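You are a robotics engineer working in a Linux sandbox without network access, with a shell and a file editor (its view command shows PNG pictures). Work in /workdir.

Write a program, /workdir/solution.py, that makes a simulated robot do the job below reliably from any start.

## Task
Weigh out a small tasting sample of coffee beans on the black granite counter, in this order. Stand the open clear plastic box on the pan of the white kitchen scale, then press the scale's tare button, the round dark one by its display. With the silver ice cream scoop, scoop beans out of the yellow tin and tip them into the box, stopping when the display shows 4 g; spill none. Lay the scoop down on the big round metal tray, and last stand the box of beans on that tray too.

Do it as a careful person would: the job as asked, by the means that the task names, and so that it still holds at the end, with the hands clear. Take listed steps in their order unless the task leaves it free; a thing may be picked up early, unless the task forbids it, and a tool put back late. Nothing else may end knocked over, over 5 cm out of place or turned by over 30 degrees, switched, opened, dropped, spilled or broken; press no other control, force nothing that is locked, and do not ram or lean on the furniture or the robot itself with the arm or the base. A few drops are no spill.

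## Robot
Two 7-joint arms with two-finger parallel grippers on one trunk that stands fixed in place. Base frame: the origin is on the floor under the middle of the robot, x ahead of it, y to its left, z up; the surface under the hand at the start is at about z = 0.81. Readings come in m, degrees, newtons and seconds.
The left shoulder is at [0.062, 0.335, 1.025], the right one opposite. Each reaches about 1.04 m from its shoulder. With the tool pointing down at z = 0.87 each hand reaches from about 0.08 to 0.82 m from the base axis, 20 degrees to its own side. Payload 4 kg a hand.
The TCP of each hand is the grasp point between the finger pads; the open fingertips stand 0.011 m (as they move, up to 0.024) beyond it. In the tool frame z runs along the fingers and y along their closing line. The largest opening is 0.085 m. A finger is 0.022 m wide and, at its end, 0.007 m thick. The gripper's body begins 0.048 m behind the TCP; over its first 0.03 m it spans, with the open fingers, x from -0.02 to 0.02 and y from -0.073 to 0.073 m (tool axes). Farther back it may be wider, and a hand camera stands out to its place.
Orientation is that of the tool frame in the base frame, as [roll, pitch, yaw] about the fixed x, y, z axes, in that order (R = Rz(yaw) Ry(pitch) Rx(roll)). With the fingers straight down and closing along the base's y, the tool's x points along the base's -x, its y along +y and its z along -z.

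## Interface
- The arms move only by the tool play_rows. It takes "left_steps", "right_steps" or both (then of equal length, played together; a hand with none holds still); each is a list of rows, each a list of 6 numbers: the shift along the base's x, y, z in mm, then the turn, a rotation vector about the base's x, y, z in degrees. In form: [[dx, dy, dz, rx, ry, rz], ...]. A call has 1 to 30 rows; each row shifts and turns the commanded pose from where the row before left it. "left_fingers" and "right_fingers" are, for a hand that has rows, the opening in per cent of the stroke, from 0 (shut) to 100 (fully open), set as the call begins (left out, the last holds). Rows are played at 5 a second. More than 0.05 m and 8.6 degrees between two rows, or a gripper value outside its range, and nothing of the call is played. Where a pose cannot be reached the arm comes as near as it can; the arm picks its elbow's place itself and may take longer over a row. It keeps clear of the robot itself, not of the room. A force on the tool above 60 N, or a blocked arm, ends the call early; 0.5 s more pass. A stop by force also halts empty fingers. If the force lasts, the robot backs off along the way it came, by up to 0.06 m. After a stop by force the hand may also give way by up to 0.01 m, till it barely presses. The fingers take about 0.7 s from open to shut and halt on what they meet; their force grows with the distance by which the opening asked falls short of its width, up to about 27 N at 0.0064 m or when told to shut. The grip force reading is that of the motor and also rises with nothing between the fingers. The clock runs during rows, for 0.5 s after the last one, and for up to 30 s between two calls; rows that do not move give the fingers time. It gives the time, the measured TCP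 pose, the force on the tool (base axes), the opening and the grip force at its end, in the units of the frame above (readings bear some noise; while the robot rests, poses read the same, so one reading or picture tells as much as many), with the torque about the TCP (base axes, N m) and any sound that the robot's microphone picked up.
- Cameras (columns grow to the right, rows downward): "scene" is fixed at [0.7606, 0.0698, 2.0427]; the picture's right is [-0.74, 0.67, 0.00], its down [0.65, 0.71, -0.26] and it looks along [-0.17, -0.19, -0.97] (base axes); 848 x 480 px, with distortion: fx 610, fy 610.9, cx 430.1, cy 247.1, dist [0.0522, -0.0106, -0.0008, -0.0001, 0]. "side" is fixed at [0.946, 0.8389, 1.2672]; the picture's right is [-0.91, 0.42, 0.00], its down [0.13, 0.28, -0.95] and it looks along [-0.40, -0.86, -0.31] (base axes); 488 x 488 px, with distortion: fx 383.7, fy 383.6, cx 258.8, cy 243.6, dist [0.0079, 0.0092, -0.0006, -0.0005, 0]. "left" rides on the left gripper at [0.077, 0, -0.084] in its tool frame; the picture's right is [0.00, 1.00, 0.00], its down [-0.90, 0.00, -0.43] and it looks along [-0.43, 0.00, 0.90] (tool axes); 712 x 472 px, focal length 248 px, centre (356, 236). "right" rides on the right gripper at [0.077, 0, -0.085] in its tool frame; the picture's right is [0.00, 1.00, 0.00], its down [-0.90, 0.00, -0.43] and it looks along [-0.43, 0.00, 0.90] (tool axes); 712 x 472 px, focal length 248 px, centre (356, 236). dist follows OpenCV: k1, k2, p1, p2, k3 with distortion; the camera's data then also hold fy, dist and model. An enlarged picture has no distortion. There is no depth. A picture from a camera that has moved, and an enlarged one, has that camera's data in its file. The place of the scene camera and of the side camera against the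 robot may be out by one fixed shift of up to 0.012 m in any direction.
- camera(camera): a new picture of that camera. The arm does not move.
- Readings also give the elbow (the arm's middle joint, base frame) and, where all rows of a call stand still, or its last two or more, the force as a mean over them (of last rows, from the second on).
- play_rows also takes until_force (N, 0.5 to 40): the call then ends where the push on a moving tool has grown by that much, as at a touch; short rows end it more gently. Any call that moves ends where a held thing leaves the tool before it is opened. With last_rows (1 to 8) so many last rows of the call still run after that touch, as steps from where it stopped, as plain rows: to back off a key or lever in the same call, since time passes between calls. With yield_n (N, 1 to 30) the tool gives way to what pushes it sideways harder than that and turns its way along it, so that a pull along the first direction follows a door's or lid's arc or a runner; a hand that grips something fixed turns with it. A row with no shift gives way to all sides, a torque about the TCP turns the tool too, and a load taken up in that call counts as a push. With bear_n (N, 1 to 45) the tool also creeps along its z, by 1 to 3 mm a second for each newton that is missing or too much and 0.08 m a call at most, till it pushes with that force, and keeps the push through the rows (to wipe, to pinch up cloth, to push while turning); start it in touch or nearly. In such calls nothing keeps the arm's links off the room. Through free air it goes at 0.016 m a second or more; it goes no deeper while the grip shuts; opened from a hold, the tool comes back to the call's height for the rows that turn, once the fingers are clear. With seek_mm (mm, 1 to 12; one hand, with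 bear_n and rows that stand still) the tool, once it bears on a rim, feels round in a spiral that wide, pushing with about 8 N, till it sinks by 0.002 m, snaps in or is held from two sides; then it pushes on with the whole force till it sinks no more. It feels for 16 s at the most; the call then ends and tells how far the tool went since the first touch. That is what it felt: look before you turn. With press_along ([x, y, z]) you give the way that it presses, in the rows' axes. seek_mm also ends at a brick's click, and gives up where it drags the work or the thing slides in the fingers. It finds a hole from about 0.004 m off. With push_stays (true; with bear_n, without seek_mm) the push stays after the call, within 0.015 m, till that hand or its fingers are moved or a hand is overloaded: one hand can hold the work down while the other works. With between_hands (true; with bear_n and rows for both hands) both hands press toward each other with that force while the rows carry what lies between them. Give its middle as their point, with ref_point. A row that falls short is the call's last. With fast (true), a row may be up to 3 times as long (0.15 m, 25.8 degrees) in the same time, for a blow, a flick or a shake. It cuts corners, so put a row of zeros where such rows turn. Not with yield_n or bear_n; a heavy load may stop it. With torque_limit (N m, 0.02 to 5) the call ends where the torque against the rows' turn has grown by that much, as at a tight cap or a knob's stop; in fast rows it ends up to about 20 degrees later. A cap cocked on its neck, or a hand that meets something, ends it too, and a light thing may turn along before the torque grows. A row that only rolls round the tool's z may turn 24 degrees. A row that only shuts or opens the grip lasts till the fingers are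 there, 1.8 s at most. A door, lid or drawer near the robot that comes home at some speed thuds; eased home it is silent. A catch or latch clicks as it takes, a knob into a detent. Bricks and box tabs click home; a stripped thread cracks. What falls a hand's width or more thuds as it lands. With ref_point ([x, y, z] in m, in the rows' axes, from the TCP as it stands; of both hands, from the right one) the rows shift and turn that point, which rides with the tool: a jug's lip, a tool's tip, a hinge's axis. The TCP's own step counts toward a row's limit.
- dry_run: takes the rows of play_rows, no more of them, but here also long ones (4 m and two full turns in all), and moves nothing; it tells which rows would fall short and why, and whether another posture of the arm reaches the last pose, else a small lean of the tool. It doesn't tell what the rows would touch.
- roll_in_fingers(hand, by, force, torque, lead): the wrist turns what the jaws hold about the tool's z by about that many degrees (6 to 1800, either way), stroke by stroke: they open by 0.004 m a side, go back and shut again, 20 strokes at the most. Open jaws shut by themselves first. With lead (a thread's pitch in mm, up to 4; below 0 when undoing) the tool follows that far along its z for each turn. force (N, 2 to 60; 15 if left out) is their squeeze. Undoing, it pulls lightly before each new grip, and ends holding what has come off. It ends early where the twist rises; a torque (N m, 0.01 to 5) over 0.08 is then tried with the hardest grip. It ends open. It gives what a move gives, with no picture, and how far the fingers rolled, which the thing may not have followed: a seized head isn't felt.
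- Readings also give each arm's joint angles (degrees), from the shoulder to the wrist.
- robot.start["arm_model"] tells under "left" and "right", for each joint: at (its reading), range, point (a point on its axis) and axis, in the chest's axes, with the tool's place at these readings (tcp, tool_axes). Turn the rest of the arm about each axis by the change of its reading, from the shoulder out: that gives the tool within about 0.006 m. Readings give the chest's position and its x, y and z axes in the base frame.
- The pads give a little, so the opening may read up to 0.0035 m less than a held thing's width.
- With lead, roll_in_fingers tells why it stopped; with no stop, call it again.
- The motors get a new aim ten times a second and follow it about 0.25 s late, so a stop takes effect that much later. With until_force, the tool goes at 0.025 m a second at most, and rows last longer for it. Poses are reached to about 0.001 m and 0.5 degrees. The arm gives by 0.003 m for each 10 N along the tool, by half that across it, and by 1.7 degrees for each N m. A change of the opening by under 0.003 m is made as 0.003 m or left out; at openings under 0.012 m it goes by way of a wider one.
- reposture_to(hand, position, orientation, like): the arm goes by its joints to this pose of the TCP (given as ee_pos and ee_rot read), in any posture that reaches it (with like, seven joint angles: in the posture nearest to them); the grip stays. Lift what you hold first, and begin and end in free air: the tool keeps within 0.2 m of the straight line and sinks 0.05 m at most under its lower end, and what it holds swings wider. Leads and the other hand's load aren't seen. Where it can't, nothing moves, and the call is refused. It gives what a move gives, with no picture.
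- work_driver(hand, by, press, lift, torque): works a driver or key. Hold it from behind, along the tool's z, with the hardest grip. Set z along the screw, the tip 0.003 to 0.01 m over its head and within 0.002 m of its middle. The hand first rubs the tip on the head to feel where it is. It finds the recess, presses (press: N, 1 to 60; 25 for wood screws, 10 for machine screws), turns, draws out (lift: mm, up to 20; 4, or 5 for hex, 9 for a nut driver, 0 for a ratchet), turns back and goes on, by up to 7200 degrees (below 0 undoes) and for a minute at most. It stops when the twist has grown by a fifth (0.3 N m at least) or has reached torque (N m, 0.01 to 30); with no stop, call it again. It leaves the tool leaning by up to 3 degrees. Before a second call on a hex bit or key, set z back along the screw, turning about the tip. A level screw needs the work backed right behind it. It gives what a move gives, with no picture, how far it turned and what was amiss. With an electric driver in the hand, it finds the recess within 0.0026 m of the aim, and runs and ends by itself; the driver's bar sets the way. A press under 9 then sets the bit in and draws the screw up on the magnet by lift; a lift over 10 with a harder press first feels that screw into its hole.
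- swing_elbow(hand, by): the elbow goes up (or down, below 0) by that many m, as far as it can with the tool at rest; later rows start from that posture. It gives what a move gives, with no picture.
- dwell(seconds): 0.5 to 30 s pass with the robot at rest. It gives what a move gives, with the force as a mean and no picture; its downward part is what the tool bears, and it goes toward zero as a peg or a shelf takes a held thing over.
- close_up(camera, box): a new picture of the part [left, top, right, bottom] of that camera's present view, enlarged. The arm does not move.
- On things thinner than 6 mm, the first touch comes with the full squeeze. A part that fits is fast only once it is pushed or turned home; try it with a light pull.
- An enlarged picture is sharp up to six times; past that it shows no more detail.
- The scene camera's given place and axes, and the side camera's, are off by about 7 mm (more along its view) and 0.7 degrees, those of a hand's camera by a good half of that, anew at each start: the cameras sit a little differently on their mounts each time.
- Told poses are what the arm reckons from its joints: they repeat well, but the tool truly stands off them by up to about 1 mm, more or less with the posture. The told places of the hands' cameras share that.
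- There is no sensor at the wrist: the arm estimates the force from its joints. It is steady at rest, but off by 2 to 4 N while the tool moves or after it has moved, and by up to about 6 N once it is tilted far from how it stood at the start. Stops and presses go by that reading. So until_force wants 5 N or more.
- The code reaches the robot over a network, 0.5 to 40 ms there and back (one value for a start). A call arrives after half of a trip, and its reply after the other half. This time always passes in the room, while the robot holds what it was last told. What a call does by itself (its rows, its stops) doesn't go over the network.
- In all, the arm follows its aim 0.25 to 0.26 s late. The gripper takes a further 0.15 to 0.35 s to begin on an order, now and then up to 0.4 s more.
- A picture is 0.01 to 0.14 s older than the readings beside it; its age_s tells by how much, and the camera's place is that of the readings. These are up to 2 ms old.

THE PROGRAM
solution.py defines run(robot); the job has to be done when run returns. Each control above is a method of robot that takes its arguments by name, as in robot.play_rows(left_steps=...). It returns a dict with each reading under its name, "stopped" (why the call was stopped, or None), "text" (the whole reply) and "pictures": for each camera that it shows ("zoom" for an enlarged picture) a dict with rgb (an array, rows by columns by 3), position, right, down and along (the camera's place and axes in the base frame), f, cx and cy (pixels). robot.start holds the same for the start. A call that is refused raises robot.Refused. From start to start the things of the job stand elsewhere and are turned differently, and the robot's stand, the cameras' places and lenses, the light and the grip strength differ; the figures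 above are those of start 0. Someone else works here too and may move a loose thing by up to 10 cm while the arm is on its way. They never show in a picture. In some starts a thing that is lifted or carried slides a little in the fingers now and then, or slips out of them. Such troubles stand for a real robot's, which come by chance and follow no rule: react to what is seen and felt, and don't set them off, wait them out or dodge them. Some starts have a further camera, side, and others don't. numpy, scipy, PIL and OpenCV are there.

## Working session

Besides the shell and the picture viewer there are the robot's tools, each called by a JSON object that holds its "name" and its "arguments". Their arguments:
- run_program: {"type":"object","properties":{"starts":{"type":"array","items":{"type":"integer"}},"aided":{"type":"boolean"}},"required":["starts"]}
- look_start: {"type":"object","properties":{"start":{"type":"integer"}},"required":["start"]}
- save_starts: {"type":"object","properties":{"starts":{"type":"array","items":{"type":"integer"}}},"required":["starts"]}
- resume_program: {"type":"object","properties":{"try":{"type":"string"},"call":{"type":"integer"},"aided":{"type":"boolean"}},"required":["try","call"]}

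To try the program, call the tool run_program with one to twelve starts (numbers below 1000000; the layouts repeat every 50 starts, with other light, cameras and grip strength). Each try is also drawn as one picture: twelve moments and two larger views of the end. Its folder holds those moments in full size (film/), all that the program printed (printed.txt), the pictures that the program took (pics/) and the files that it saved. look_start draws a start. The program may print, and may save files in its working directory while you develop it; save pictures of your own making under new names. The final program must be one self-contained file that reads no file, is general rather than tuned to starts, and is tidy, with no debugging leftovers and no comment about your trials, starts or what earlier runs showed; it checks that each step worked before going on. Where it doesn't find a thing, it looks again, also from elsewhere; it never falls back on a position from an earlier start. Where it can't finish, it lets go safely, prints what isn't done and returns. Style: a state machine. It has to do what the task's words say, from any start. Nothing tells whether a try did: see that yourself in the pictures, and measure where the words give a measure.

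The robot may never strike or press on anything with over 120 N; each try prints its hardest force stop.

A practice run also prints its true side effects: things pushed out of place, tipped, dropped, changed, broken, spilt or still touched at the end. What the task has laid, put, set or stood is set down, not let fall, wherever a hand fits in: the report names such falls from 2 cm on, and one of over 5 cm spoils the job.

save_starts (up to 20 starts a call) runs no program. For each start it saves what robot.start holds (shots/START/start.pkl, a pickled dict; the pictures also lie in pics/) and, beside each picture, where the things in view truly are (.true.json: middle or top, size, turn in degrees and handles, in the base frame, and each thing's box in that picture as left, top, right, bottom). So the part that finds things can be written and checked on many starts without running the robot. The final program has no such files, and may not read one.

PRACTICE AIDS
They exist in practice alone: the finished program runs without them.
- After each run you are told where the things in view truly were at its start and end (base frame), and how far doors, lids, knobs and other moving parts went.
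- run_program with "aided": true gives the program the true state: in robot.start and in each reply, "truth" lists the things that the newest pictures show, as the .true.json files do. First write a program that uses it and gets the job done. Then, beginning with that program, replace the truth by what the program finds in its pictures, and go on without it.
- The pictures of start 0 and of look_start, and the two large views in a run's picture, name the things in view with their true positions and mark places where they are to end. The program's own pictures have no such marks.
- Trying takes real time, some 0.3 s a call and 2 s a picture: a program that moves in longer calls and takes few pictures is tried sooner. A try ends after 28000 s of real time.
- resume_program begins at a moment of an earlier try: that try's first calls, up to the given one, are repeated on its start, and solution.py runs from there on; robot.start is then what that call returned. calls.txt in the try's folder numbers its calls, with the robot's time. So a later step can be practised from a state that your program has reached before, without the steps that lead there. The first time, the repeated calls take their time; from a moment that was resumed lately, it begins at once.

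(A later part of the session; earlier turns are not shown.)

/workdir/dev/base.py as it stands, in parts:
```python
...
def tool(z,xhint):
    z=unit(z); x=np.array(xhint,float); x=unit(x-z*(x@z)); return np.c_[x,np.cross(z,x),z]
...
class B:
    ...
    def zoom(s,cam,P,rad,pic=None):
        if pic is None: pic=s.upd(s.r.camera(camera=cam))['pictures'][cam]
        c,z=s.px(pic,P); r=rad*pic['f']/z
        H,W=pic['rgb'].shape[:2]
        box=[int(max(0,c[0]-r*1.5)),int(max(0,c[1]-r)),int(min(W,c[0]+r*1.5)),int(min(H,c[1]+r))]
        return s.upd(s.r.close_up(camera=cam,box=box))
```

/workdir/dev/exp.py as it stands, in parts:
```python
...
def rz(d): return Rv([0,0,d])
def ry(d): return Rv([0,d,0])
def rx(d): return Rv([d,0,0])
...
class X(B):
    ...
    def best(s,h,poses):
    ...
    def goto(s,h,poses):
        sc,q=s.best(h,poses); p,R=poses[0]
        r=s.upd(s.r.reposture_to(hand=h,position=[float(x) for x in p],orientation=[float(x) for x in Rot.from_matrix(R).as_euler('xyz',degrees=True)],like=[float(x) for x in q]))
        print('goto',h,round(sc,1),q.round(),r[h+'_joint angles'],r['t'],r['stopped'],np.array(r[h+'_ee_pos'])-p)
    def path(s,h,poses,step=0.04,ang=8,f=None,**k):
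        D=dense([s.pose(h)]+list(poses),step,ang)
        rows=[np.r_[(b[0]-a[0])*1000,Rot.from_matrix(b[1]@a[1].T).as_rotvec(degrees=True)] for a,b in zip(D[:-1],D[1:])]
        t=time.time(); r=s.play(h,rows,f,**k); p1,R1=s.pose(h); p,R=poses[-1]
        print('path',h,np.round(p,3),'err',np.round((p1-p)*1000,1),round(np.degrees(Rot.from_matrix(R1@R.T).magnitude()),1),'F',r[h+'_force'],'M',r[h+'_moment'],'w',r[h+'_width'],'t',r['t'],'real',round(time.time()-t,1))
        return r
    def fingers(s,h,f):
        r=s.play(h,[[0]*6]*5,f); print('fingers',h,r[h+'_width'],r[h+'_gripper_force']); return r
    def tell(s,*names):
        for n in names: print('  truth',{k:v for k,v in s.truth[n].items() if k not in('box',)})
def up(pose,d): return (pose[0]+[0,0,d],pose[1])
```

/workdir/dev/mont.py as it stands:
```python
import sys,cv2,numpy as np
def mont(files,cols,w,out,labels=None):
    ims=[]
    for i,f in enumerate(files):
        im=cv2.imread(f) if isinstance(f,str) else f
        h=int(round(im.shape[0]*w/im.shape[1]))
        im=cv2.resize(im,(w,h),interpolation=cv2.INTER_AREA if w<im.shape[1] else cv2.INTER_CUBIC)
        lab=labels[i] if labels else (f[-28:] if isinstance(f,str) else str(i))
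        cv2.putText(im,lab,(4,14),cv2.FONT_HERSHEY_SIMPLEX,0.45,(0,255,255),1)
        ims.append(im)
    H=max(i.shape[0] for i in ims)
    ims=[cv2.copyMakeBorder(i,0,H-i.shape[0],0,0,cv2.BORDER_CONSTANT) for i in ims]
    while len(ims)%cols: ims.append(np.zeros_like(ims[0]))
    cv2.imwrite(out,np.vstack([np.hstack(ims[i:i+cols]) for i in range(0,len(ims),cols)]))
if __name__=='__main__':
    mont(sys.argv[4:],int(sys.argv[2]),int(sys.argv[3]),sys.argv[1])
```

{"name": "run_program", "arguments": {"starts": [8], "aided": true}}

```text
start 8: the program ran to its end; ended at 53 s after 38 calls; force stops 0; side effects: none; picture: runs/006_start8/film.png
truly, at the start (base frame, m): food box middle [0.457, -0.311, 0.84], turned -167.0 degrees; kitchen scale pan top [0.588, -0.15, 0.828], turned -90.0 degrees; kitchen scale tare button middle [0.484, -0.205, 0.829], slid to -0.0 (shut 0.0, open 0.002); ice cream scoop middle [0.411, 0.283, 0.823], turned 26.0 degrees; coffee bean tin middle [0.63, 0.286, 0.852], turned 33.0 degrees; serving tray middle [0.779, -0.526, 0.819], turned -81.0 degrees; kitchen scale middle [0.57, -0.15, 0.819], turned -90.0 degrees; enamel mug middle [0.75, 0.285, 0.848], turned -90.0 degrees; lid middle [0.43, -0.55, 0.818], turned -90.0 degrees
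truly, at the end (base frame, m): food box middle [0.591, -0.15, 0.858], turned -90.0 degrees; kitchen scale pan top [0.588, -0.15, 0.828], turned -90.0 degrees; kitchen scale tare button middle [0.484, -0.205, 0.829], slid to -0.0 (shut 0.0, open 0.002); ice cream scoop middle [0.411, 0.283, 0.823], turned 26.0 degrees; coffee bean tin middle [0.63, 0.286, 0.852], turned 33.0 degrees; serving tray middle [0.779, -0.526, 0.819], turned -81.0 degrees; kitchen scale middle [0.57, -0.15, 0.819], turned -90.0 degrees; lid middle [0.43, -0.55, 0.818], turned -90.0 degrees; enamel mug middle [0.75, 0.285, 0.848], turned -90.0 degrees
truly, parts that move: kitchen scale tare button slides from 0 (shut) to 2 (open) mm: -0 at the start, -0 to 1.5 on the way, -0 at the end; counter linen top drawer slides from 0 (shut) to 424 (open) mm: 0 at the start, 0 to 0 on the way, 0 at the end
2] 1.0 F [-0.2, -1.5, -2.2] M [0.26, 0.02, 0.2] w 0.0067 t 9.2 real 2.7
  truth {'name': 'food box', 'centre': [0.457, -0.316, 0.892], 'size': [0.162, 0.09, 0.061], 'yaw': -167.0, 'tilt': 7, 'foot_top_z': [0.857, 0.928]}
path right [ 0.63  -0.15   0.885] err [1.3 0.5 0.3] 0.1 F [-0.9, -1.1, 0.8] M [0.09, 0.0, 0.3] w 0.0067 t 11.9 real 8.0
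stopped stopped in row 4 (right hand): the force on the tool changed by as much as was asked; the commanded pose now lies on the row's line, as far along as the tool got
path right [ 0.63  -0.15   0.873] err [ 0.7  0.  11.9] 0.1 F [-1.1, -1.2, 1.2] M [-0.01, 0.17, 0.15] w 0.0067 t 13.2 real 5.1
fingers right 0.034 0.1
path right [ 0.63  -0.15   0.977] err [0.3 0.5 0.1] 0.4 F [-1.4, -1.6, -0.3] M [0.21, -0.17, 0.11] w 0.034 t 16.4 real 5.8
  truth {'name': 'food box', 'centre': [0.591, -0.15, 0.858], 'size': [0.162, 0.09, 0.061], 'yaw': -90.0, 'tilt': 0, 'foot_top_z': [0.828, 0.889]}
fingers right 0.0 20.1
goto right 24.7 [ -6.  25. -32.  92.  14.  67. 150.] [-6.2, 25.5, -33.1, 91.9, 14.9, 67.0, 149.9] 23.5 None [ 0.0005 -0.0001  0.0005]
path right [ 0.484 -0.205  0.867] err [-0.8  0.3 -0.5] 0.1 F [-1.8, -1.7, -0.2] M [0.17, -0.15, 0.17] w 0.0 t 24.6 real 5.3
stopped stopped in row 10 (right hand): the force on the tool changed by as much as was asked; the commanded pose now lies on the row's line, as far along as the tool got
path right [ 0.484 -0.205  0.847] err [0.7 0.  5.5] 0.1 F [-1.4, -0.9, 1.4] M [0.07, -0.08, 0.31] w 0.0 t 27.2 real 11.3
path right [ 0.484 -0.205  0.955] err [-1.1 -0.1 -0.2] 0.3 F [-1.2, -0.2, -1.1] M [-0.01, -0.1, 0.02] w 0.0 t 28.4 real 7.2
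goto right 30.3 [-70.  41. -97. 112.  29.  59. 145.] [-70.0, 42.2, -97.4, 111.5, 29.9, 59.3, 142.9] 31.9 None [0.     0.0001 0.    ]
fingers right 0.0853 0.1
goto left -405.0 [  -4.   53. -111.  140. -116. -117.   18.] [-6.8, 47.9, -107.8, 139.8, -114.0, -110.5, 21.8] 47.5 None [ 0.0002  0.0002 -0.0001]
path left [0.362 0.259 0.872] err [ 0.3 -0.9 59. ] 0.3 F [1.4, -2.2, 1.0] M [0.45, 0.02, 0.45] w 0.0513 t 48.6 real 6.2
path left [0.362 0.259 0.832] err [ 1.  -2.3 94.7] 0.3 F [1.1, -2.6, 1.1] M [0.41, 0.17, 0.53] w 0.0513 t 49.3 real 5.8
fingers left 0.0 20.0
path left [0.362 0.259 0.982] err [ 0.2  0.8 -0. ] 0.4 F [2.3, -1.5, 0.0] M [0.29, 0.09, 0.39] w 0.0 t 52.6 real 4.6
  truth {'name': 'ice cream scoop', 'centre': [0.411, 0.283, 0.823], 'size': [0.19, 0.048, 0.026], 'yaw': 26.0, 'tilt': 0, 'foot_top_z': [0.81, 0.836], 'handles': [[0.373, 0.265, 0.823]]}
```

```bash
cd /workdir; P=runs/006_start8/pics; head -8 runs/006_start8/printed.txt; cat runs/006_start8/calls.txt | tr '\n' ';'; python3 dev/mont.py /tmp/m1.png 4 480 $(ls $P/*zoom.png | head -4)
```

```text
goto right 28.2 [ 49.  45.  94. 101. -45.  85.  64.] [49.1, 41.6, 90.2, 100.7, -42.0, 82.1, 61.4] 4.6 None [-0.0005  0.0001 -0.0005]
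path right [ 0.466 -0.352  0.859] err [ 0.3 -0.3  0. ] 0.2 F [-1.2, -0.6, -1.5] M [0.06, -0.12, 0.2] w 0.0343 t 6.2 real 3.4
fingers right 0.0084 24.3
path right [ 0.466 -0.352  0.919] err [-0.3 -1.3 -2.2] 1.0 F [-0.2, -1.5, -2.2] M [0.26, 0.02, 0.2] w 0.0067 t 9.2 real 2.7
  truth {'name': 'food box', 'centre': [0.457, -0.316, 0.892], 'size': [0.162, 0.09, 0.061], 'yaw': -167.0, 'tilt': 7, 'foot_top_z': [0.857, 0.928]}
path right [ 0.63  -0.15   0.885] err [1.3 0.5 0.3] 0.1 F [-0.9, -1.1, 0.8] M [0.09, 0.0, 0.3] w 0.0067 t 11.9 real 8.0
stopped stopped in row 4 (right hand): the force on the tool changed by as much as was asked; the commanded pose now lies on the row's line, as far along as the tool got
path right [ 0.63  -0.15   0.873] err [ 0.7  0.  11.9] 0.1 F [-1.1, -1.2, 1.2] M [-0.01, 0.17, 0.15] w 0.0067 t 13.2 real 5.1
1 4.6 s reposture_to;2 6.2 s play_rows;3 8.3 s play_rows;4 9.2 s play_rows;5 9.2 s camera;6 9.2 s close_up;7 11.9 s play_rows;8 13.2 s play_rows;9 15.3 s play_rows;10 16.4 s play_rows;11 16.4 s camera;12 16.4 s close_up;13 18.6 s play_rows;14 23.5 s reposture_to;15 24.6 s play_rows;16 24.6 s camera;17 24.6 s close_up;18 27.2 s play_rows;19 28.4 s play_rows;20 28.4 s camera;21 28.4 s close_up;22 31.9 s reposture_to;23 34.5 s play_rows;24 47.5 s reposture_to;25 48.6 s play_rows;26 48.6 s camera;27 48.6 s close_up;28 49.3 s play_rows;29 51.6 s play_rows;30 51.6 s camera;31 51.7 s close_up;32 51.7 s camera;33 51.7 s close_up;34 52.6 s play_rows;35 52.6 s camera;36 52.6 s close_up;37 52.6 s camera;38 52.6 s close_up;
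```

View /tmp/m1.png

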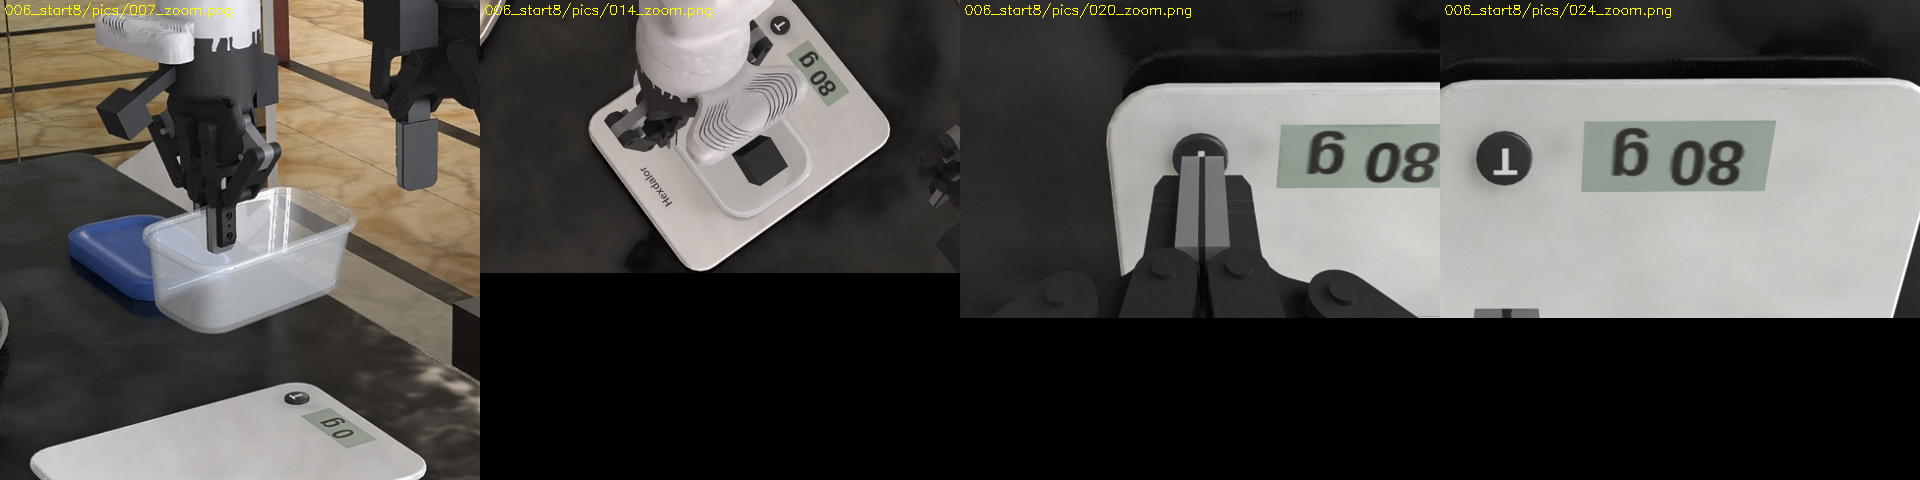

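```bash
cd /workdir; ls runs/006_start8/film; python3 -c "
import cv2; print(cv2.imread('runs/006_start8/film.png').shape)"
```

```text
00_0s.png
01_6s.png
02_6s.png
03_12s.png
04_16s.png
05_23s.png
06_23s.png
07_32s.png
08_48s.png
09_53s.png
10_53s.png
11_53s.png
(1000, 1280, 3)
```

View /workdir/runs/006_start8/film.png

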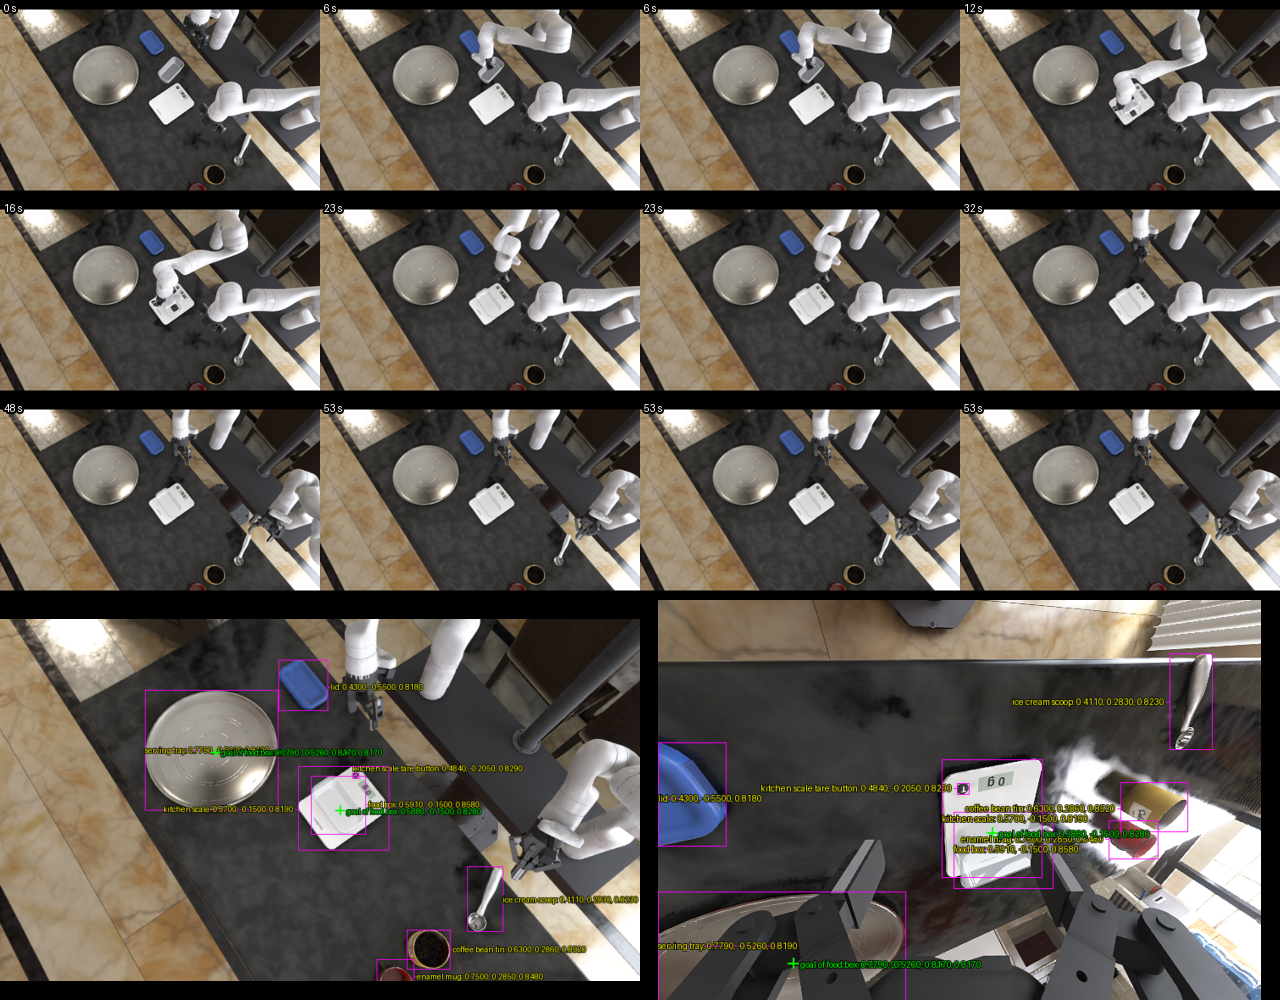

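```bash
cd /workdir; cat >> dev/exp.py <<'E'
def scoop_points():
    t=np.linspace(0,2*np.pi,24,endpoint=False); P=[]
    for r,w in ((0.012,0),(0.018,0.004),(0.0218,0.010),(0.0235,0.016),(0.0243,0.021)):
        P.append(np.c_[0.072+r*np.cos(t),r*np.sin(t),w+0*t])
    U=np.arange(-0.095,0.05,0.003)
    for u,r,w in zip(U,np.interp(U,[-0.095,-0.085,-0.03,0,0.02,0.05],[0.006,0.0125,0.013,0.0095,0.008,0.0095]),np.interp(U,[-0.09,-0.03,0.05],[0.012,0.015,0.015])):
        P.append(np.c_[u+0*t,r*np.cos(t),w+r*np.sin(t)])
    return np.vstack(P)
SP=scoop_points(); LIP=np.array([0.0963,0,0.021]); BOWL=np.array([0.072,0,0.021])
def tin_clear(x,z,th):
    P=(SP-LIP)@ry(th).T+[x,0,z]; r=np.hypot(P[:,0],P[:,1])
    return np.where(P[:,2]>0.085,np.hypot(np.maximum(0,0.0435-r)+np.maximum(0,r-0.046),P[:,2]-0.085),0.0435-r).min(),P[:,2].min()
def least_pitch(x,z,c):
    for th in np.arange(95,-15,-1.):
        if th<70 and tin_clear(x,z,th-1)[0]<c: return th
    return -15
E
python3 - <<'E'
import sys; sys.path.insert(0,'dev')
from exp import *
for z in (0.008,0.015,0.022,0.03,0.04,0.05,0.06,0.07,0.08,0.09,0.1):
    print(z,[(x,float(least_pitch(x,z,0.003))) for x in (0.0,0.01,0.02,0.03,0.035,0.038,0.04)],round(tin_clear(0.035,z,least_pitch(0.035,z,0.003))[1],4))
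for th in (60,65,70,75,80,90): print(th,[round(float(tin_clear(x,0.02,th)[0])*1000) for x in (-0.02,-0.01,0,0.01,0.02,0.03,0.04)])
E
cat > solution.py <<'E'
import sys; sys.path.insert(0,'/workdir/dev')
from exp import *
def run(robot):
    b=X(robot); T=b.truth
    sp=np.array(T['ice cream scoop']['centre']); tin=np.array(T['coffee bean tin']['centre'])
    box=np.array(T['food box']['centre']); pan=np.array(T['kitchen scale pan']['top']); btn=np.array(T['kitchen scale tare button']['handles'][0])
    def bg(c,yaw,z):
        R=rz(yaw); return (np.array([c[0],c[1],z+0.061-0.002])+R@[0,0.042,0],R@tool([0,0,-1],[-1,0,0]))
    yaw=T['food box']['yaw']; g=bg(box,yaw,Z); d=bg(pan,-90,0.828)
    b.goto('right',[up(g,0.12),g,up(g,0.06),up(d,0.04),d])
    b.path('right',[g],f=40); b.fingers('right',0)
    b.path('right',[up(g,0.06)]); b.zoom('right',box+[0,0,0.06],0.12); b.tell('food box')
    b.path('right',[up(d,0.04),up(d,0.012)]); b.path('right',[up(d,-0.004)],step=0.002,until_force=7)
    b.fingers('right',40); b.path('right',[up(d,0.1)],f=40)
    t=(btn+[0,0,0.024],tool([0,0,-1],[-1,0,0]))
    b.fingers('right',0)
    b.goto('right',[up(t,0.12),t])
    b.path('right',[up(t,0.002)])
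    b.path('right',[up(t,-0.008)],step=0.002,until_force=8); b.path('right',[up(t,0.1)])
    v=(np.array([0.46,-0.30,1.0]),tool([0.0,0.25,-1],[-1,0,0]))
    b.goto('right',[v]); b.fingers('right',100); b.zoom('right',pan,0.12)
    # scoop
    Rs=rz(T['ice cream scoop']['yaw']); o=np.array([sp[0],sp[1],Z])
    Rg=tool([1,0,-1],[0,0,1]); pg=np.array([-0.055,0,0.022])
    g=(o+Rs@pg,Rs@Rg)
    b.goto('left',[up(g,0.15),g])
    b.path('left',[up(g,0.04)],f=60); b.zoom('left',sp,0.08)
    b.path('left',[g],step=0.01); b.fingers('left',0); b.zoom('side',sp,0.1); b.zoom('left',sp,0.08)
    b.path('left',[up(g,0.15)]); b.zoom('side',sp+[0,0,0.15],0.1); b.zoom('left',sp+[0,0,0.15],0.08); b.tell('ice cream scoop')
E
```

```text
0.008 [(0.0, 69.0), (0.01, 67.0), (0.02, 62.0), (0.03, 57.0), (0.035, 55.0), (0.038, 54.0), (0.04, 69.0)] 0.0034
0.015 [(0.0, 69.0), (0.01, 65.0), (0.02, 59.0), (0.03, 55.0), (0.035, 53.0), (0.038, 52.0), (0.04, 69.0)] 0.0098
0.022 [(0.0, 69.0), (0.01, 62.0), (0.02, 57.0), (0.03, 52.0), (0.035, 50.0), (0.038, 49.0), (0.04, 69.0)] 0.0159
0.03 [(0.0, 67.0), (0.01, 59.0), (0.02, 53.0), (0.03, 49.0), (0.035, 46.0), (0.038, 45.0), (0.04, 69.0)] 0.0227
0.04 [(0.0, 63.0), (0.01, 55.0), (0.02, 48.0), (0.03, 44.0), (0.035, 42.0), (0.038, 41.0), (0.04, 69.0)] 0.0316
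0.05 [(0.0, 58.0), (0.01, 50.0), (0.02, 43.0), (0.03, 38.0), (0.035, 36.0), (0.038, 35.0), (0.04, 69.0)] 0.0399
0.06 [(0.0, 52.0), (0.01, 43.0), (0.02, 37.0), (0.03, 32.0), (0.035, 30.0), (0.038, 29.0), (0.04, 69.0)] 0.048
0.07 [(0.0, 46.0), (0.01, 35.0), (0.02, 29.0), (0.03, 25.0), (0.035, 24.0), (0.038, 23.0), (0.04, 69.0)] 0.0558
0.08 [(0.0, 40.0), (0.01, 26.0), (0.02, 21.0), (0.03, 18.0), (0.035, 17.0), (0.038, 16.0), (0.04, 69.0)] 0.0635
0.09 [(0.0, 27.0), (0.01, 15.0), (0.02, 12.0), (0.03, 10.0), (0.035, 9.0), (0.038, 9.0), (0.04, 9.0)] 0.0712
0.1 [(0.0, 7.0), (0.01, 4.0), (0.02, 3.0), (0.03, 2.0), (0.035, 2.0), (0.038, 2.0), (0.04, 2.0)] 0.0794
60 [-31, -21, -11, -1, 8, 12, 3]
65 [-22, -12, -2, 7, 15, 11, 3]
70 [-15, -5, 5, 14, 16, 10, 2]
75 [-8, 1, 11, 19, 15, 9, 1]
80 [-4, 6, 16, 19, 15, 8, 0]
90 [1, 10, 19, 17, 12, 5, -3]
```

{"name": "run_program", "arguments": {"starts": [20], "aided": true}}

```text
start 20: the program ran to its end; ended at 52 s after 34 calls; force stops 0; side effects: ice cream scoop is still touched; picture: runs/007_start20/film.png
truly, at the start (base frame, m): food box middle [0.487, -0.316, 0.84], turned -101.0 degrees; kitchen scale pan top [0.588, -0.125, 0.828], turned -90.0 degrees; kitchen scale tare button middle [0.484, -0.18, 0.829], slid to -0.0 (shut 0.0, open 0.002); ice cream scoop middle [0.475, 0.078, 0.823], turned 38.0 degrees; coffee bean tin middle [0.73, 0.055, 0.852], turned -15.0 degrees; serving tray middle [0.82, -0.6, 0.819], turned 179.0 degrees; lid middle [0.43, -0.525, 0.818], turned -90.0 degrees; kitchen scale middle [0.57, -0.125, 0.819], turned -90.0 degrees
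truly, at the end (base frame, m): food box middle [0.59, -0.125, 0.858], turned -90.0 degrees; kitchen scale pan top [0.588, -0.125, 0.828], turned -90.0 degrees; kitchen scale tare button middle [0.484, -0.18, 0.829], slid to -0.0 (shut 0.0, open 0.002); ice cream scoop middle [0.475, 0.079, 0.97], turned 37.0 degrees; coffee bean tin middle [0.73, 0.055, 0.852], turned -15.0 degrees; serving tray middle [0.82, -0.6, 0.819], turned 179.0 degrees; kitchen scale middle [0.57, -0.125, 0.819], turned -90.0 degrees; lid middle [0.43, -0.525, 0.818], turned -90.0 degrees; enamel mug middle [0.75, 0.31, 0.848], turned -90.0 degrees
truly, parts that move: kitchen scale tare button slides from 0 (shut) to 2 (open) mm: -0 at the start, -0 to 1.5 on the way, -0 at the end; counter linen top drawer slides from 0 (shut) to 424 (open) mm: 0 at the start, 0 to 0 on the way, 0 at the end
 -0.9 -1.4] 0.9 F [-0.9, 0.5, -1.4] M [-0.09, -0.17, -0.12] w 0.007 t 13.8 real 2.7
  truth {'name': 'food box', 'centre': [0.491, -0.318, 0.895], 'size': [0.162, 0.09, 0.061], 'yaw': -100.0, 'tilt': 7, 'foot_top_z': [0.859, 0.931]}
path right [ 0.63  -0.125  0.899] err [-0.3  0.7 -0.5] 0.2 F [-0.7, -0.2, -0.8] M [-0.03, -0.15, -0.02] w 0.007 t 15.9 real 5.9
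stopped stopped in row 7 (right hand): the force on the tool changed by as much as was asked; the commanded pose now lies on the row's line, as far along as the tool got
path right [ 0.63  -0.125  0.883] err [ 0.7 -0.1  9.7] 0.4 F [1.3, 0.6, 1.5] M [-0.12, 0.37, -0.11] w 0.007 t 17.8 real 7.1
fingers right 0.034 0.1
path right [ 0.63  -0.125  0.987] err [-0.2 -0.2  0.7] 0.4 F [-1.1, 0.1, 0.6] M [-0.01, -0.16, -0.06] w 0.034 t 21.0 real 5.6
fingers right 0.0 21.4
goto right 34.4 [ -22.   46.  -80.   90. -134.  -83.  -60.] [-22.1, 44.6, -77.2, 89.8, -136.4, -81.0, -58.7] 27.2 None [0.     0.0002 0.0007]
path right [ 0.484 -0.18   0.857] err [-0.2 -0.1 -1.4] 0.3 F [1.1, -0.6, -0.8] M [0.05, 0.16, -0.04] w 0.0 t 28.4 real 7.2
stopped stopped in row 5 (right hand): the force on the tool changed by as much as was asked; the commanded pose now lies on the row's line, as far along as the tool got
path right [ 0.484 -0.18   0.847] err [0.2 0.  5.4] 0.3 F [1.0, -0.5, 3.0] M [-0.09, 0.14, -0.08] w 0.0 t 30.1 real 8.5
path right [ 0.484 -0.18   0.955] err [-0.6 -0.8 -0.4] 0.4 F [-0.2, 0.0, 0.0] M [0.07, -0.12, -0.14] w 0.0 t 31.2 real 5.1
goto right 29.7 [ -52.   59. -104.   97. -132.  -87.  -52.] [-52.8, 56.3, -101.6, 96.8, -134.1, -85.2, -49.3] 33.3 None [-0.0003 -0.0005  0.    ]
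fingers right 0.0851 0.0
goto left 25.1 [  87.   33.   34.   97. -149.  -63.   69.] [88.0, 33.5, 36.0, 96.9, -150.5, -62.2, 70.2] 46.1 None [ 0.0002 -0.0001 -0.0001]
path left [0.432 0.044 0.872] err [-0.6  0.2 -0.3] 0.5 F [-1.2, 2.5, 1.9] M [-0.1, 0.12, -0.26] w 0.0511 t 47.2 real 7.3
path left [0.432 0.044 0.832] err [0.9 0.6 1. ] 0.3 F [-1.9, 2.7, 4.2] M [-0.41, 0.03, -0.23] w 0.0511 t 48.6 real 6.5
stopped stopped in row 3 (left hand): the held thing left the tool; the commanded pose is now the measured one
fingers left 0.0266 27.1
path left [0.432 0.044 0.982] err [0.2 0.3 0.3] 0.2 F [-1.5, 2.2, 0.7] M [-0.21, 0.07, -0.37] w 0.0266 t 52.1 real 7.6
  truth {'name': 'ice cream scoop', 'centre': [0.475, 0.079, 0.97], 'size': [0.19, 0.048, 0.026], 'yaw': 37.0, 'tilt': 0, 'foot_top_z': [0.957, 0.983], 'handles': [[0.441, 0.053, 0.97]]}
```

```bash
cd /workdir; P=runs/007_start20/pics; python3 dev/mont.py /tmp/m1.png 4 480 $(ls $P/*zoom.png) $(ls $P/*left.png | tail -1)
```

```text
(no output)
```

View /tmp/m1.png

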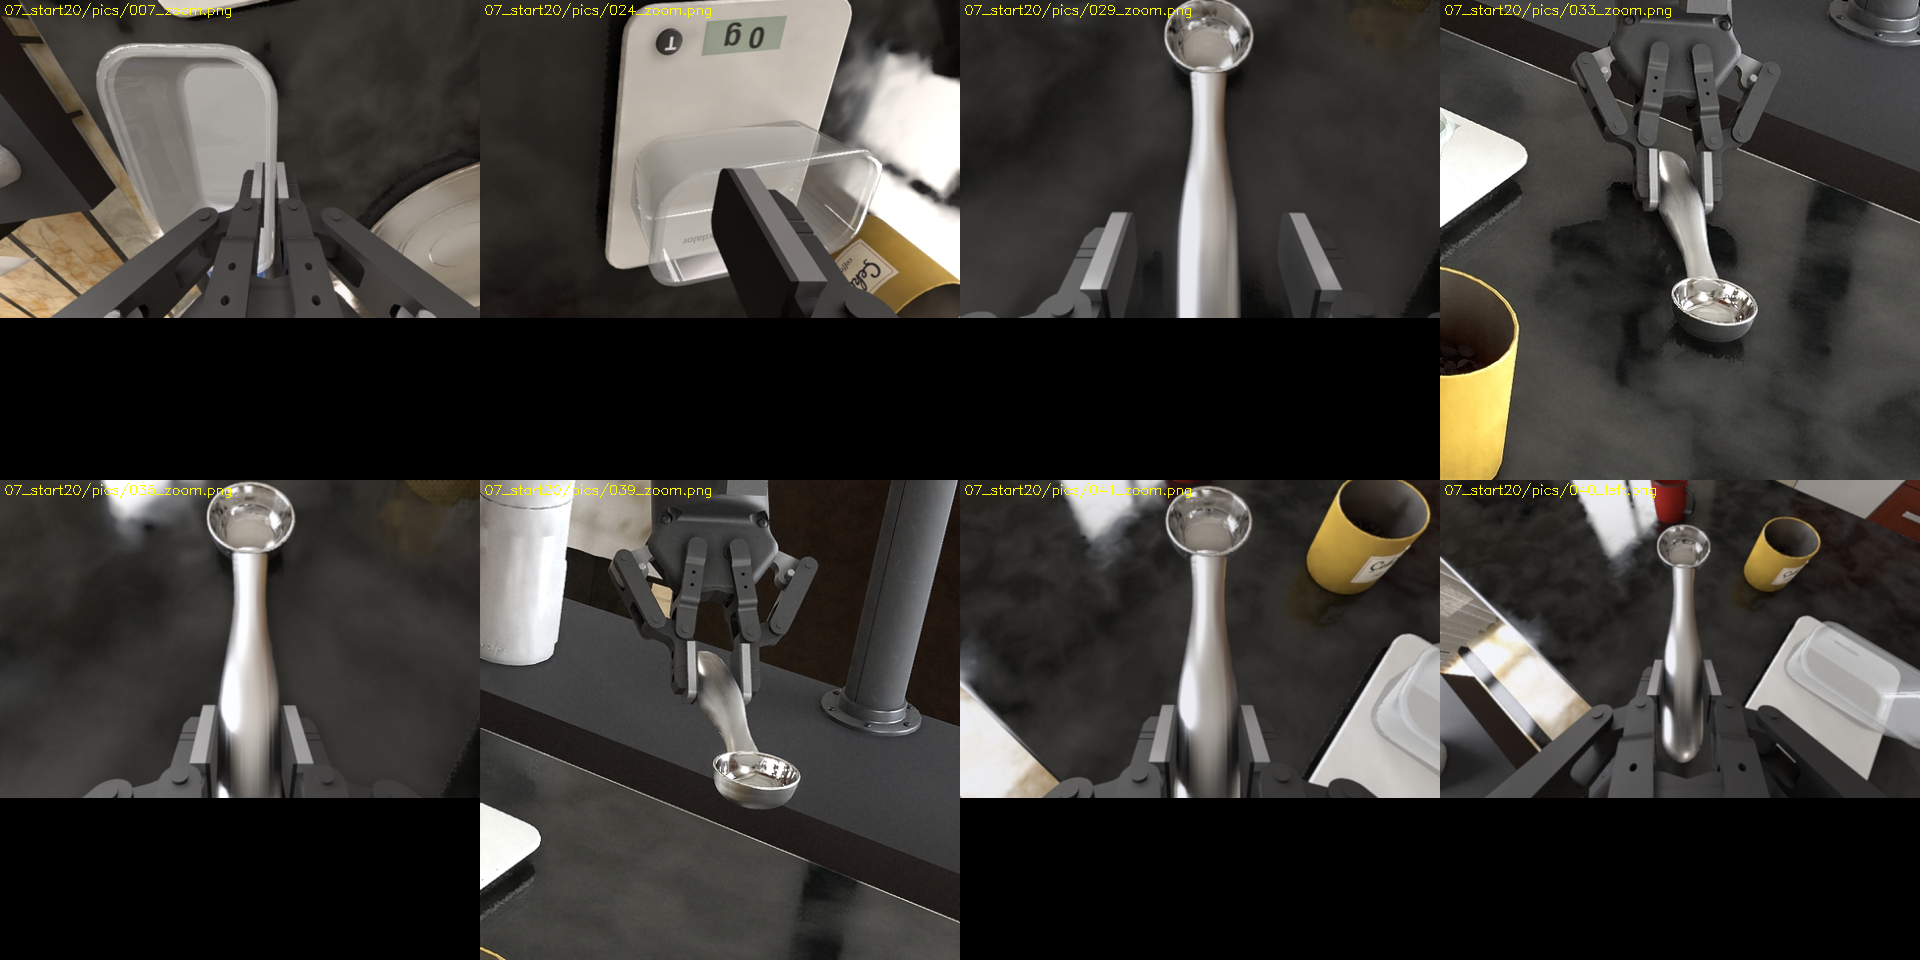

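```bash
cd /workdir; cat >> dev/exp.py <<'E'
AL=60
RG=tool([np.sin(np.radians(AL)),0,-np.cos(np.radians(AL))],[0,0,1]); PG=np.array([-0.055,0,0.020])
def lip_pose(c,head,x,z,th,roll=0,ref=LIP):
    Rs=rz(head)@ry(th)@rx(roll); L=np.array([c[0],c[1],Z])+rz(head)@[x,0,z]
    return (L+Rs@(PG-ref),Rs@RG)
def dig_path(c,head,depth=0.015,entry=72,x1=0.036,c0=0.004):
    W=[(0.008,0.11,entry),(0.008,0.045,entry),(0.008,depth,entry)]
    for x in (0.018,0.028,x1): W.append((x,depth,least_pitch(x,depth,c0)+(3 if x<0.02 else 0)))
    for z in np.arange(depth+0.01,0.115,0.01): W.append((x1,z,least_pitch(x1,z,c0)))
    W.append((x1,0.135,-3))
    return [lip_pose(c,head,*w) for w in W]
E
cat > solution.py <<'E'
import sys; sys.path.insert(0,'/workdir/dev')
from exp import *
def run(robot):
    b=X(robot); T=b.truth
    sp=np.array(T['ice cream scoop']['centre']); tin=np.array(T['coffee bean tin']['centre'])
    box=np.array(T['food box']['centre']); pan=np.array(T['kitchen scale pan']['top']); btn=np.array(T['kitchen scale tare button']['handles'][0])
    def bg(c,yaw,z):
        R=rz(yaw); return (np.array([c[0],c[1],z+0.061-0.008])+R@[0,0.042,0],R@rx(-7)@tool([0,0,-1],[-1,0,0]))
    b.goto('left',[(np.array([0.45,0.45,1.1]),tool([0,0,-1],[1,0,0]))])
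    yaw=T['food box']['yaw']; g=bg(box,yaw,Z); d=bg(pan,90,0.828)
    b.goto('right',[up(g,0.12),g,up(g,0.06),up(d,0.04),d])
    b.path('right',[g],f=40); b.fingers('right',0)
    b.path('right',[up(g,0.06)]); b.zoom('right',box+[0,0,0.06],0.12); b.tell('food box')
    b.path('right',[up(d,0.04),up(d,0.012)]); b.path('right',[up(d,-0.004)],step=0.002,until_force=7)
    b.fingers('right',40); b.path('right',[up(d,0.1)],f=40)
    t=(btn+[0,0,0.024],tool([0,0,-1],[-1,0,0]))
    b.fingers('right',0)
    b.goto('right',[up(t,0.12),t])
    b.path('right',[up(t,0.002)])
    b.path('right',[up(t,-0.008)],step=0.002,until_force=8); b.path('right',[up(t,0.1)])
    v=(np.array([0.54,-0.08,1.0]),tool([0.0,0.25,-1],[0,-1,0]))
    b.goto('right',[v]); b.fingers('right',100); b.zoom('right',pan,0.12)
    Rs=rz(T['ice cream scoop']['yaw']); o=np.array([sp[0],sp[1],Z])
    g=(o+Rs@PG,Rs@RG)
    b.goto('left',[up(g,0.2),g])
    b.path('left',[up(g,0.04)],f=60)
    b.path('left',[g],step=0.01); b.fingers('left',0); b.fingers('left',0)
    b.path('left',[up(g,0.2)]); b.zoom('left',sp+[0,0,0.2],0.11); b.tell('ice cream scoop')
    res=[(b.best('left',dig_path(tin,h))[0],h) for h in range(-120,121,30)]; print(res)
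    h=max(res)[1]; D=dig_path(tin,h)
    b.goto('left',[up(D[0],0.05)]+D)
    b.path('left',D[:2]); b.zoom('left',tin,0.06); b.tell('ice cream scoop','coffee bean tin')
    b.path('left',D[2:3],step=0.005); b.zoom('left',tin,0.06); b.tell('ice cream scoop','coffee bean tin')
    b.path('left',D[3:6],step=0.008,ang=3); b.zoom('left',tin,0.06); b.tell('ice cream scoop','coffee bean tin')
    b.path('left',D[6:10],step=0.008,ang=3); b.zoom('left',tin,0.06); b.tell('ice cream scoop','coffee bean tin')
    b.path('left',D[10:],step=0.008,ang=3); b.zoom('left',tin+[0,0,0.09],0.04); b.tell('ice cream scoop','coffee bean tin')
    print(T.keys())
E
```

```text
(no output)
```

{"name": "run_program", "arguments": {"starts": [13], "aided": true}}

```text
start 13: the program crashed; ended at 72 s after 29 calls; force stops 0; side effects: ice cream scoop is still touched; picture: runs/008_start13/film.png
truly, at the start (base frame, m): food box middle [0.498, -0.069, 0.84], turned 177.0 degrees; kitchen scale pan top [0.638, 0.094, 0.828], turned -90.0 degrees; kitchen scale tare button middle [0.534, 0.039, 0.829], slid to -0.0 (shut 0.0, open 0.002); ice cream scoop middle [0.709, 0.317, 0.823], turned 21.0 degrees; coffee bean tin middle [0.459, 0.279, 0.852], turned 180.0 degrees; serving tray middle [0.875, -0.297, 0.819], turned 44.0 degrees; kitchen scale middle [0.62, 0.094, 0.819], turned -90.0 degrees; lid middle [0.48, -0.306, 0.818], turned -90.0 degrees
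truly, at the end (base frame, m): food box middle [0.467, -0.113, 0.84], turned 176.0 degrees; kitchen scale pan top [0.638, 0.094, 0.828], turned -90.0 degrees; kitchen scale tare button middle [0.534, 0.039, 0.829], slid to -0.0 (shut 0.0, open 0.002); ice cream scoop middle [0.71, 0.317, 1.021], turned 21.0 degrees; coffee bean tin middle [0.457, 0.28, 0.852], turned 179.0 degrees; serving tray middle [0.875, -0.297, 0.819], turned 44.0 degrees; kitchen scale middle [0.62, 0.094, 0.819], turned -90.0 degrees; lid middle [0.48, -0.306, 0.818], turned -90.0 degrees; enamel mug middle [0.8, 0.529, 0.848], turned -90.0 degrees
truly, parts that move: kitchen scale tare button slides from 0 (shut) to 2 (open) mm: -0 at the start, -0 to 1.5 on the way, -0 at the end
path right [0.534 0.039 0.847] err [-0.6 -0.5  5.3] 0.3 F [-0.4, -0.8, 2.8] M [0.02, -0.24, 0.12] w 0.0 t 46.3 real 13.8
path right [0.534 0.039 0.955] err [-0.4  0.3 -0.6] 0.5 F [-0.8, -0.3, -2.3] M [-0.07, -0.18, -0.09] w 0.0 t 47.4 real 6.9
goto right 34.8 [ -15.   55.  -84.   75. -133.  -82.   31.] [-14.8, 53.7, -82.8, 75.4, -133.9, -80.8, 31.2] 52.6 None [ 0.0002  0.     -0.0003]
fingers right 0.0851 0.1
goto left 24.2 [-10.  28. -42. 114. -74. -54.  56.] [-7.8, 27.2, -38.0, 114.5, -73.9, -52.2, 55.0] 63.2 None [-0.0002 -0.0001 -0.0001]
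path left [0.658 0.297 0.87 ] err [-0.1 -0.6 -0.1] 0.1 F [-2.3, 0.3, 1.0] M [-0.26, 0.2, 0.09] w 0.0511 t 64.5 real 9.1
path left [0.658 0.297 0.83 ] err [-0.2 -0.6 -0.4] 1.1 F [-0.6, -0.9, 3.0] M [-0.1, 0.19, 0.2] w 0.0511 t 66.0 real 11.3
fingers left 0.0266 28.8
fingers left 0.0266 28.9
path left [0.658 0.297 1.03 ] err [ 0.   0.3 -0.8] 0.4 F [-2.8, 0.8, -0.8] M [-0.11, 0.09, -0.14] w 0.0266 t 71.2 real 16.4
  truth {'name': 'ice cream scoop', 'centre': [0.709, 0.317, 1.021], 'size': [0.19, 0.048, 0.026], 'yaw': 21.0, 'tilt': 1, 'foot_top_z': [1.007, 1.035], 'handles': [[0.67, 0.302, 1.021]]}
[(np.float64(6.359395254631295), -120), (np.float64(25.458113207935863), -90), (np.float64(21.198642747384174), -60), (np.float64(-955.7983276591898), -30), (np.float64(-2170.2697386975988), 0), (np.float64(3.500645838001827), 30), (np.float64(26.869025812530168), 60), (np.float64(23.489570427815654), 90), (np.float64(-1074.1227401540166), 120)]
Traceback (most recent call last):
  File "solution.py", line 31, in run
    b.goto('left',[up(D[0],0.05)]+D)
    ~~~~~~^^^^^^^^^^^^^^^^^^^^^^^^^^
  File "/workdir/dev/exp.py", line 35, in goto
    r=s.upd(s.r.reposture_to(hand=h,position=[float(x) for x in p],orientation=[float(x) for x in Rot.from_matrix(R).as_euler('xyz',degrees=True)],like=[float(x) for x in q]))
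            ~~~~~~~~~~~~~~~~^^^^^^^^^^^^^^^^^^^^^^^^^^^^^^^^^^^^^^^^^^^^^^^^^^^^^^^^^^^^^^^^^^^^^^^^^^^^^^^^^^^^^^^^^^^^^^^^^^^^^^^^^^^^^^^^^^^^^^^^^^^^^^^^^^^^^^^^^^^^^^^^^^
Refused: it found no way there; nothing moved
```

```bash
cd /workdir; head -14 runs/008_start13/printed.txt; cat runs/008_start13/calls.txt | tr '\n' ';'
```

```text
goto left 27.5 [ 31.  21.  71.  83. -20.  90.  39.] [30.0, 20.9, 69.1, 83.1, -19.3, 89.3, 38.0] 6.1 None [ 0.0001 -0.0004 -0.0002]
goto right 28.6 [ 32.  25.  14.  87. -13.  66. -17.] [31.4, 25.0, 13.1, 87.0, -12.9, 66.3, -17.4] 15.1 None [-0.0001  0.0002  0.0002]
path right [ 0.496 -0.111  0.863] err [ 0.5 -0.2 -0.5] 0.5 F [-1.5, -2.8, 1.0] M [0.25, -0.21, -0.04] w 0.0337 t 16.4 real 6.7
fingers right 0.0 23.3
path right [ 0.496 -0.111  0.923] err [-0.9 -0.4  0.4] 0.3 F [-0.2, -0.4, -1.0] M [0.04, -0.06, 0.1] w 0.0 t 19.4 real 6.3
  truth {'name': 'food box', 'centre': [0.467, -0.113, 0.84], 'size': [0.162, 0.09, 0.061], 'yaw': 176.0, 'tilt': 0, 'foot_top_z': [0.81, 0.871]}
path right [0.596 0.094 0.893] err [0.8 0.9 0. ] 0.2 F [-0.4, -0.6, -1.4] M [0.04, -0.17, 0.05] w 0.0 t 22.5 real 21.9
path right [0.596 0.094 0.877] err [-0.1 -0.4 -0.9] 0.3 F [-0.6, -0.2, 0.4] M [-0.04, -0.11, -0.08] w 0.0 t 25.0 real 18.1
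fingers right 0.034 0.1
path right [0.596 0.094 0.981] err [0.2 0.1 0.2] 0.6 F [-0.5, -1.3, 0.7] M [0.16, -0.14, 0.02] w 0.034 t 28.4 real 6.2
fingers right 0.0 22.8
goto right 28.4 [  19.   52.  -52.   54. -142.  -89.  -58.] [19.1, 51.7, -51.4, 53.8, -142.0, -88.2, -58.5] 43.3 None [ 0.0002  0.0005 -0.0004]
path right [0.534 0.039 0.857] err [0.1 0.  0.7] 0.4 F [-0.4, -1.0, 0.0] M [0.09, -0.21, 0.04] w 0.0 t 44.4 real 7.4
stopped stopped in row 6 (right hand): the force on the tool changed by as much as was asked; the commanded pose now lies on the row's line, as far along as the tool got
1 6.1 s reposture_to;2 15.1 s reposture_to;3 16.4 s play_rows;4 18.5 s play_rows;5 19.4 s play_rows;6 19.4 s camera;7 19.4 s close_up;8 22.5 s play_rows;9 25.0 s play_rows;10 27.1 s play_rows;11 28.4 s play_rows;12 30.5 s play_rows;13 43.3 s reposture_to;14 44.4 s play_rows;15 46.3 s play_rows;16 47.4 s play_rows;17 52.6 s reposture_to;18 55.4 s play_rows;19 55.4 s camera;20 55.4 s close_up;21 63.2 s reposture_to;22 64.5 s play_rows;23 66.0 s play_rows;24 68.1 s play_rows;25 69.7 s play_rows;26 71.2 s play_rows;27 71.2 s camera;28 71.2 s close_up;
```

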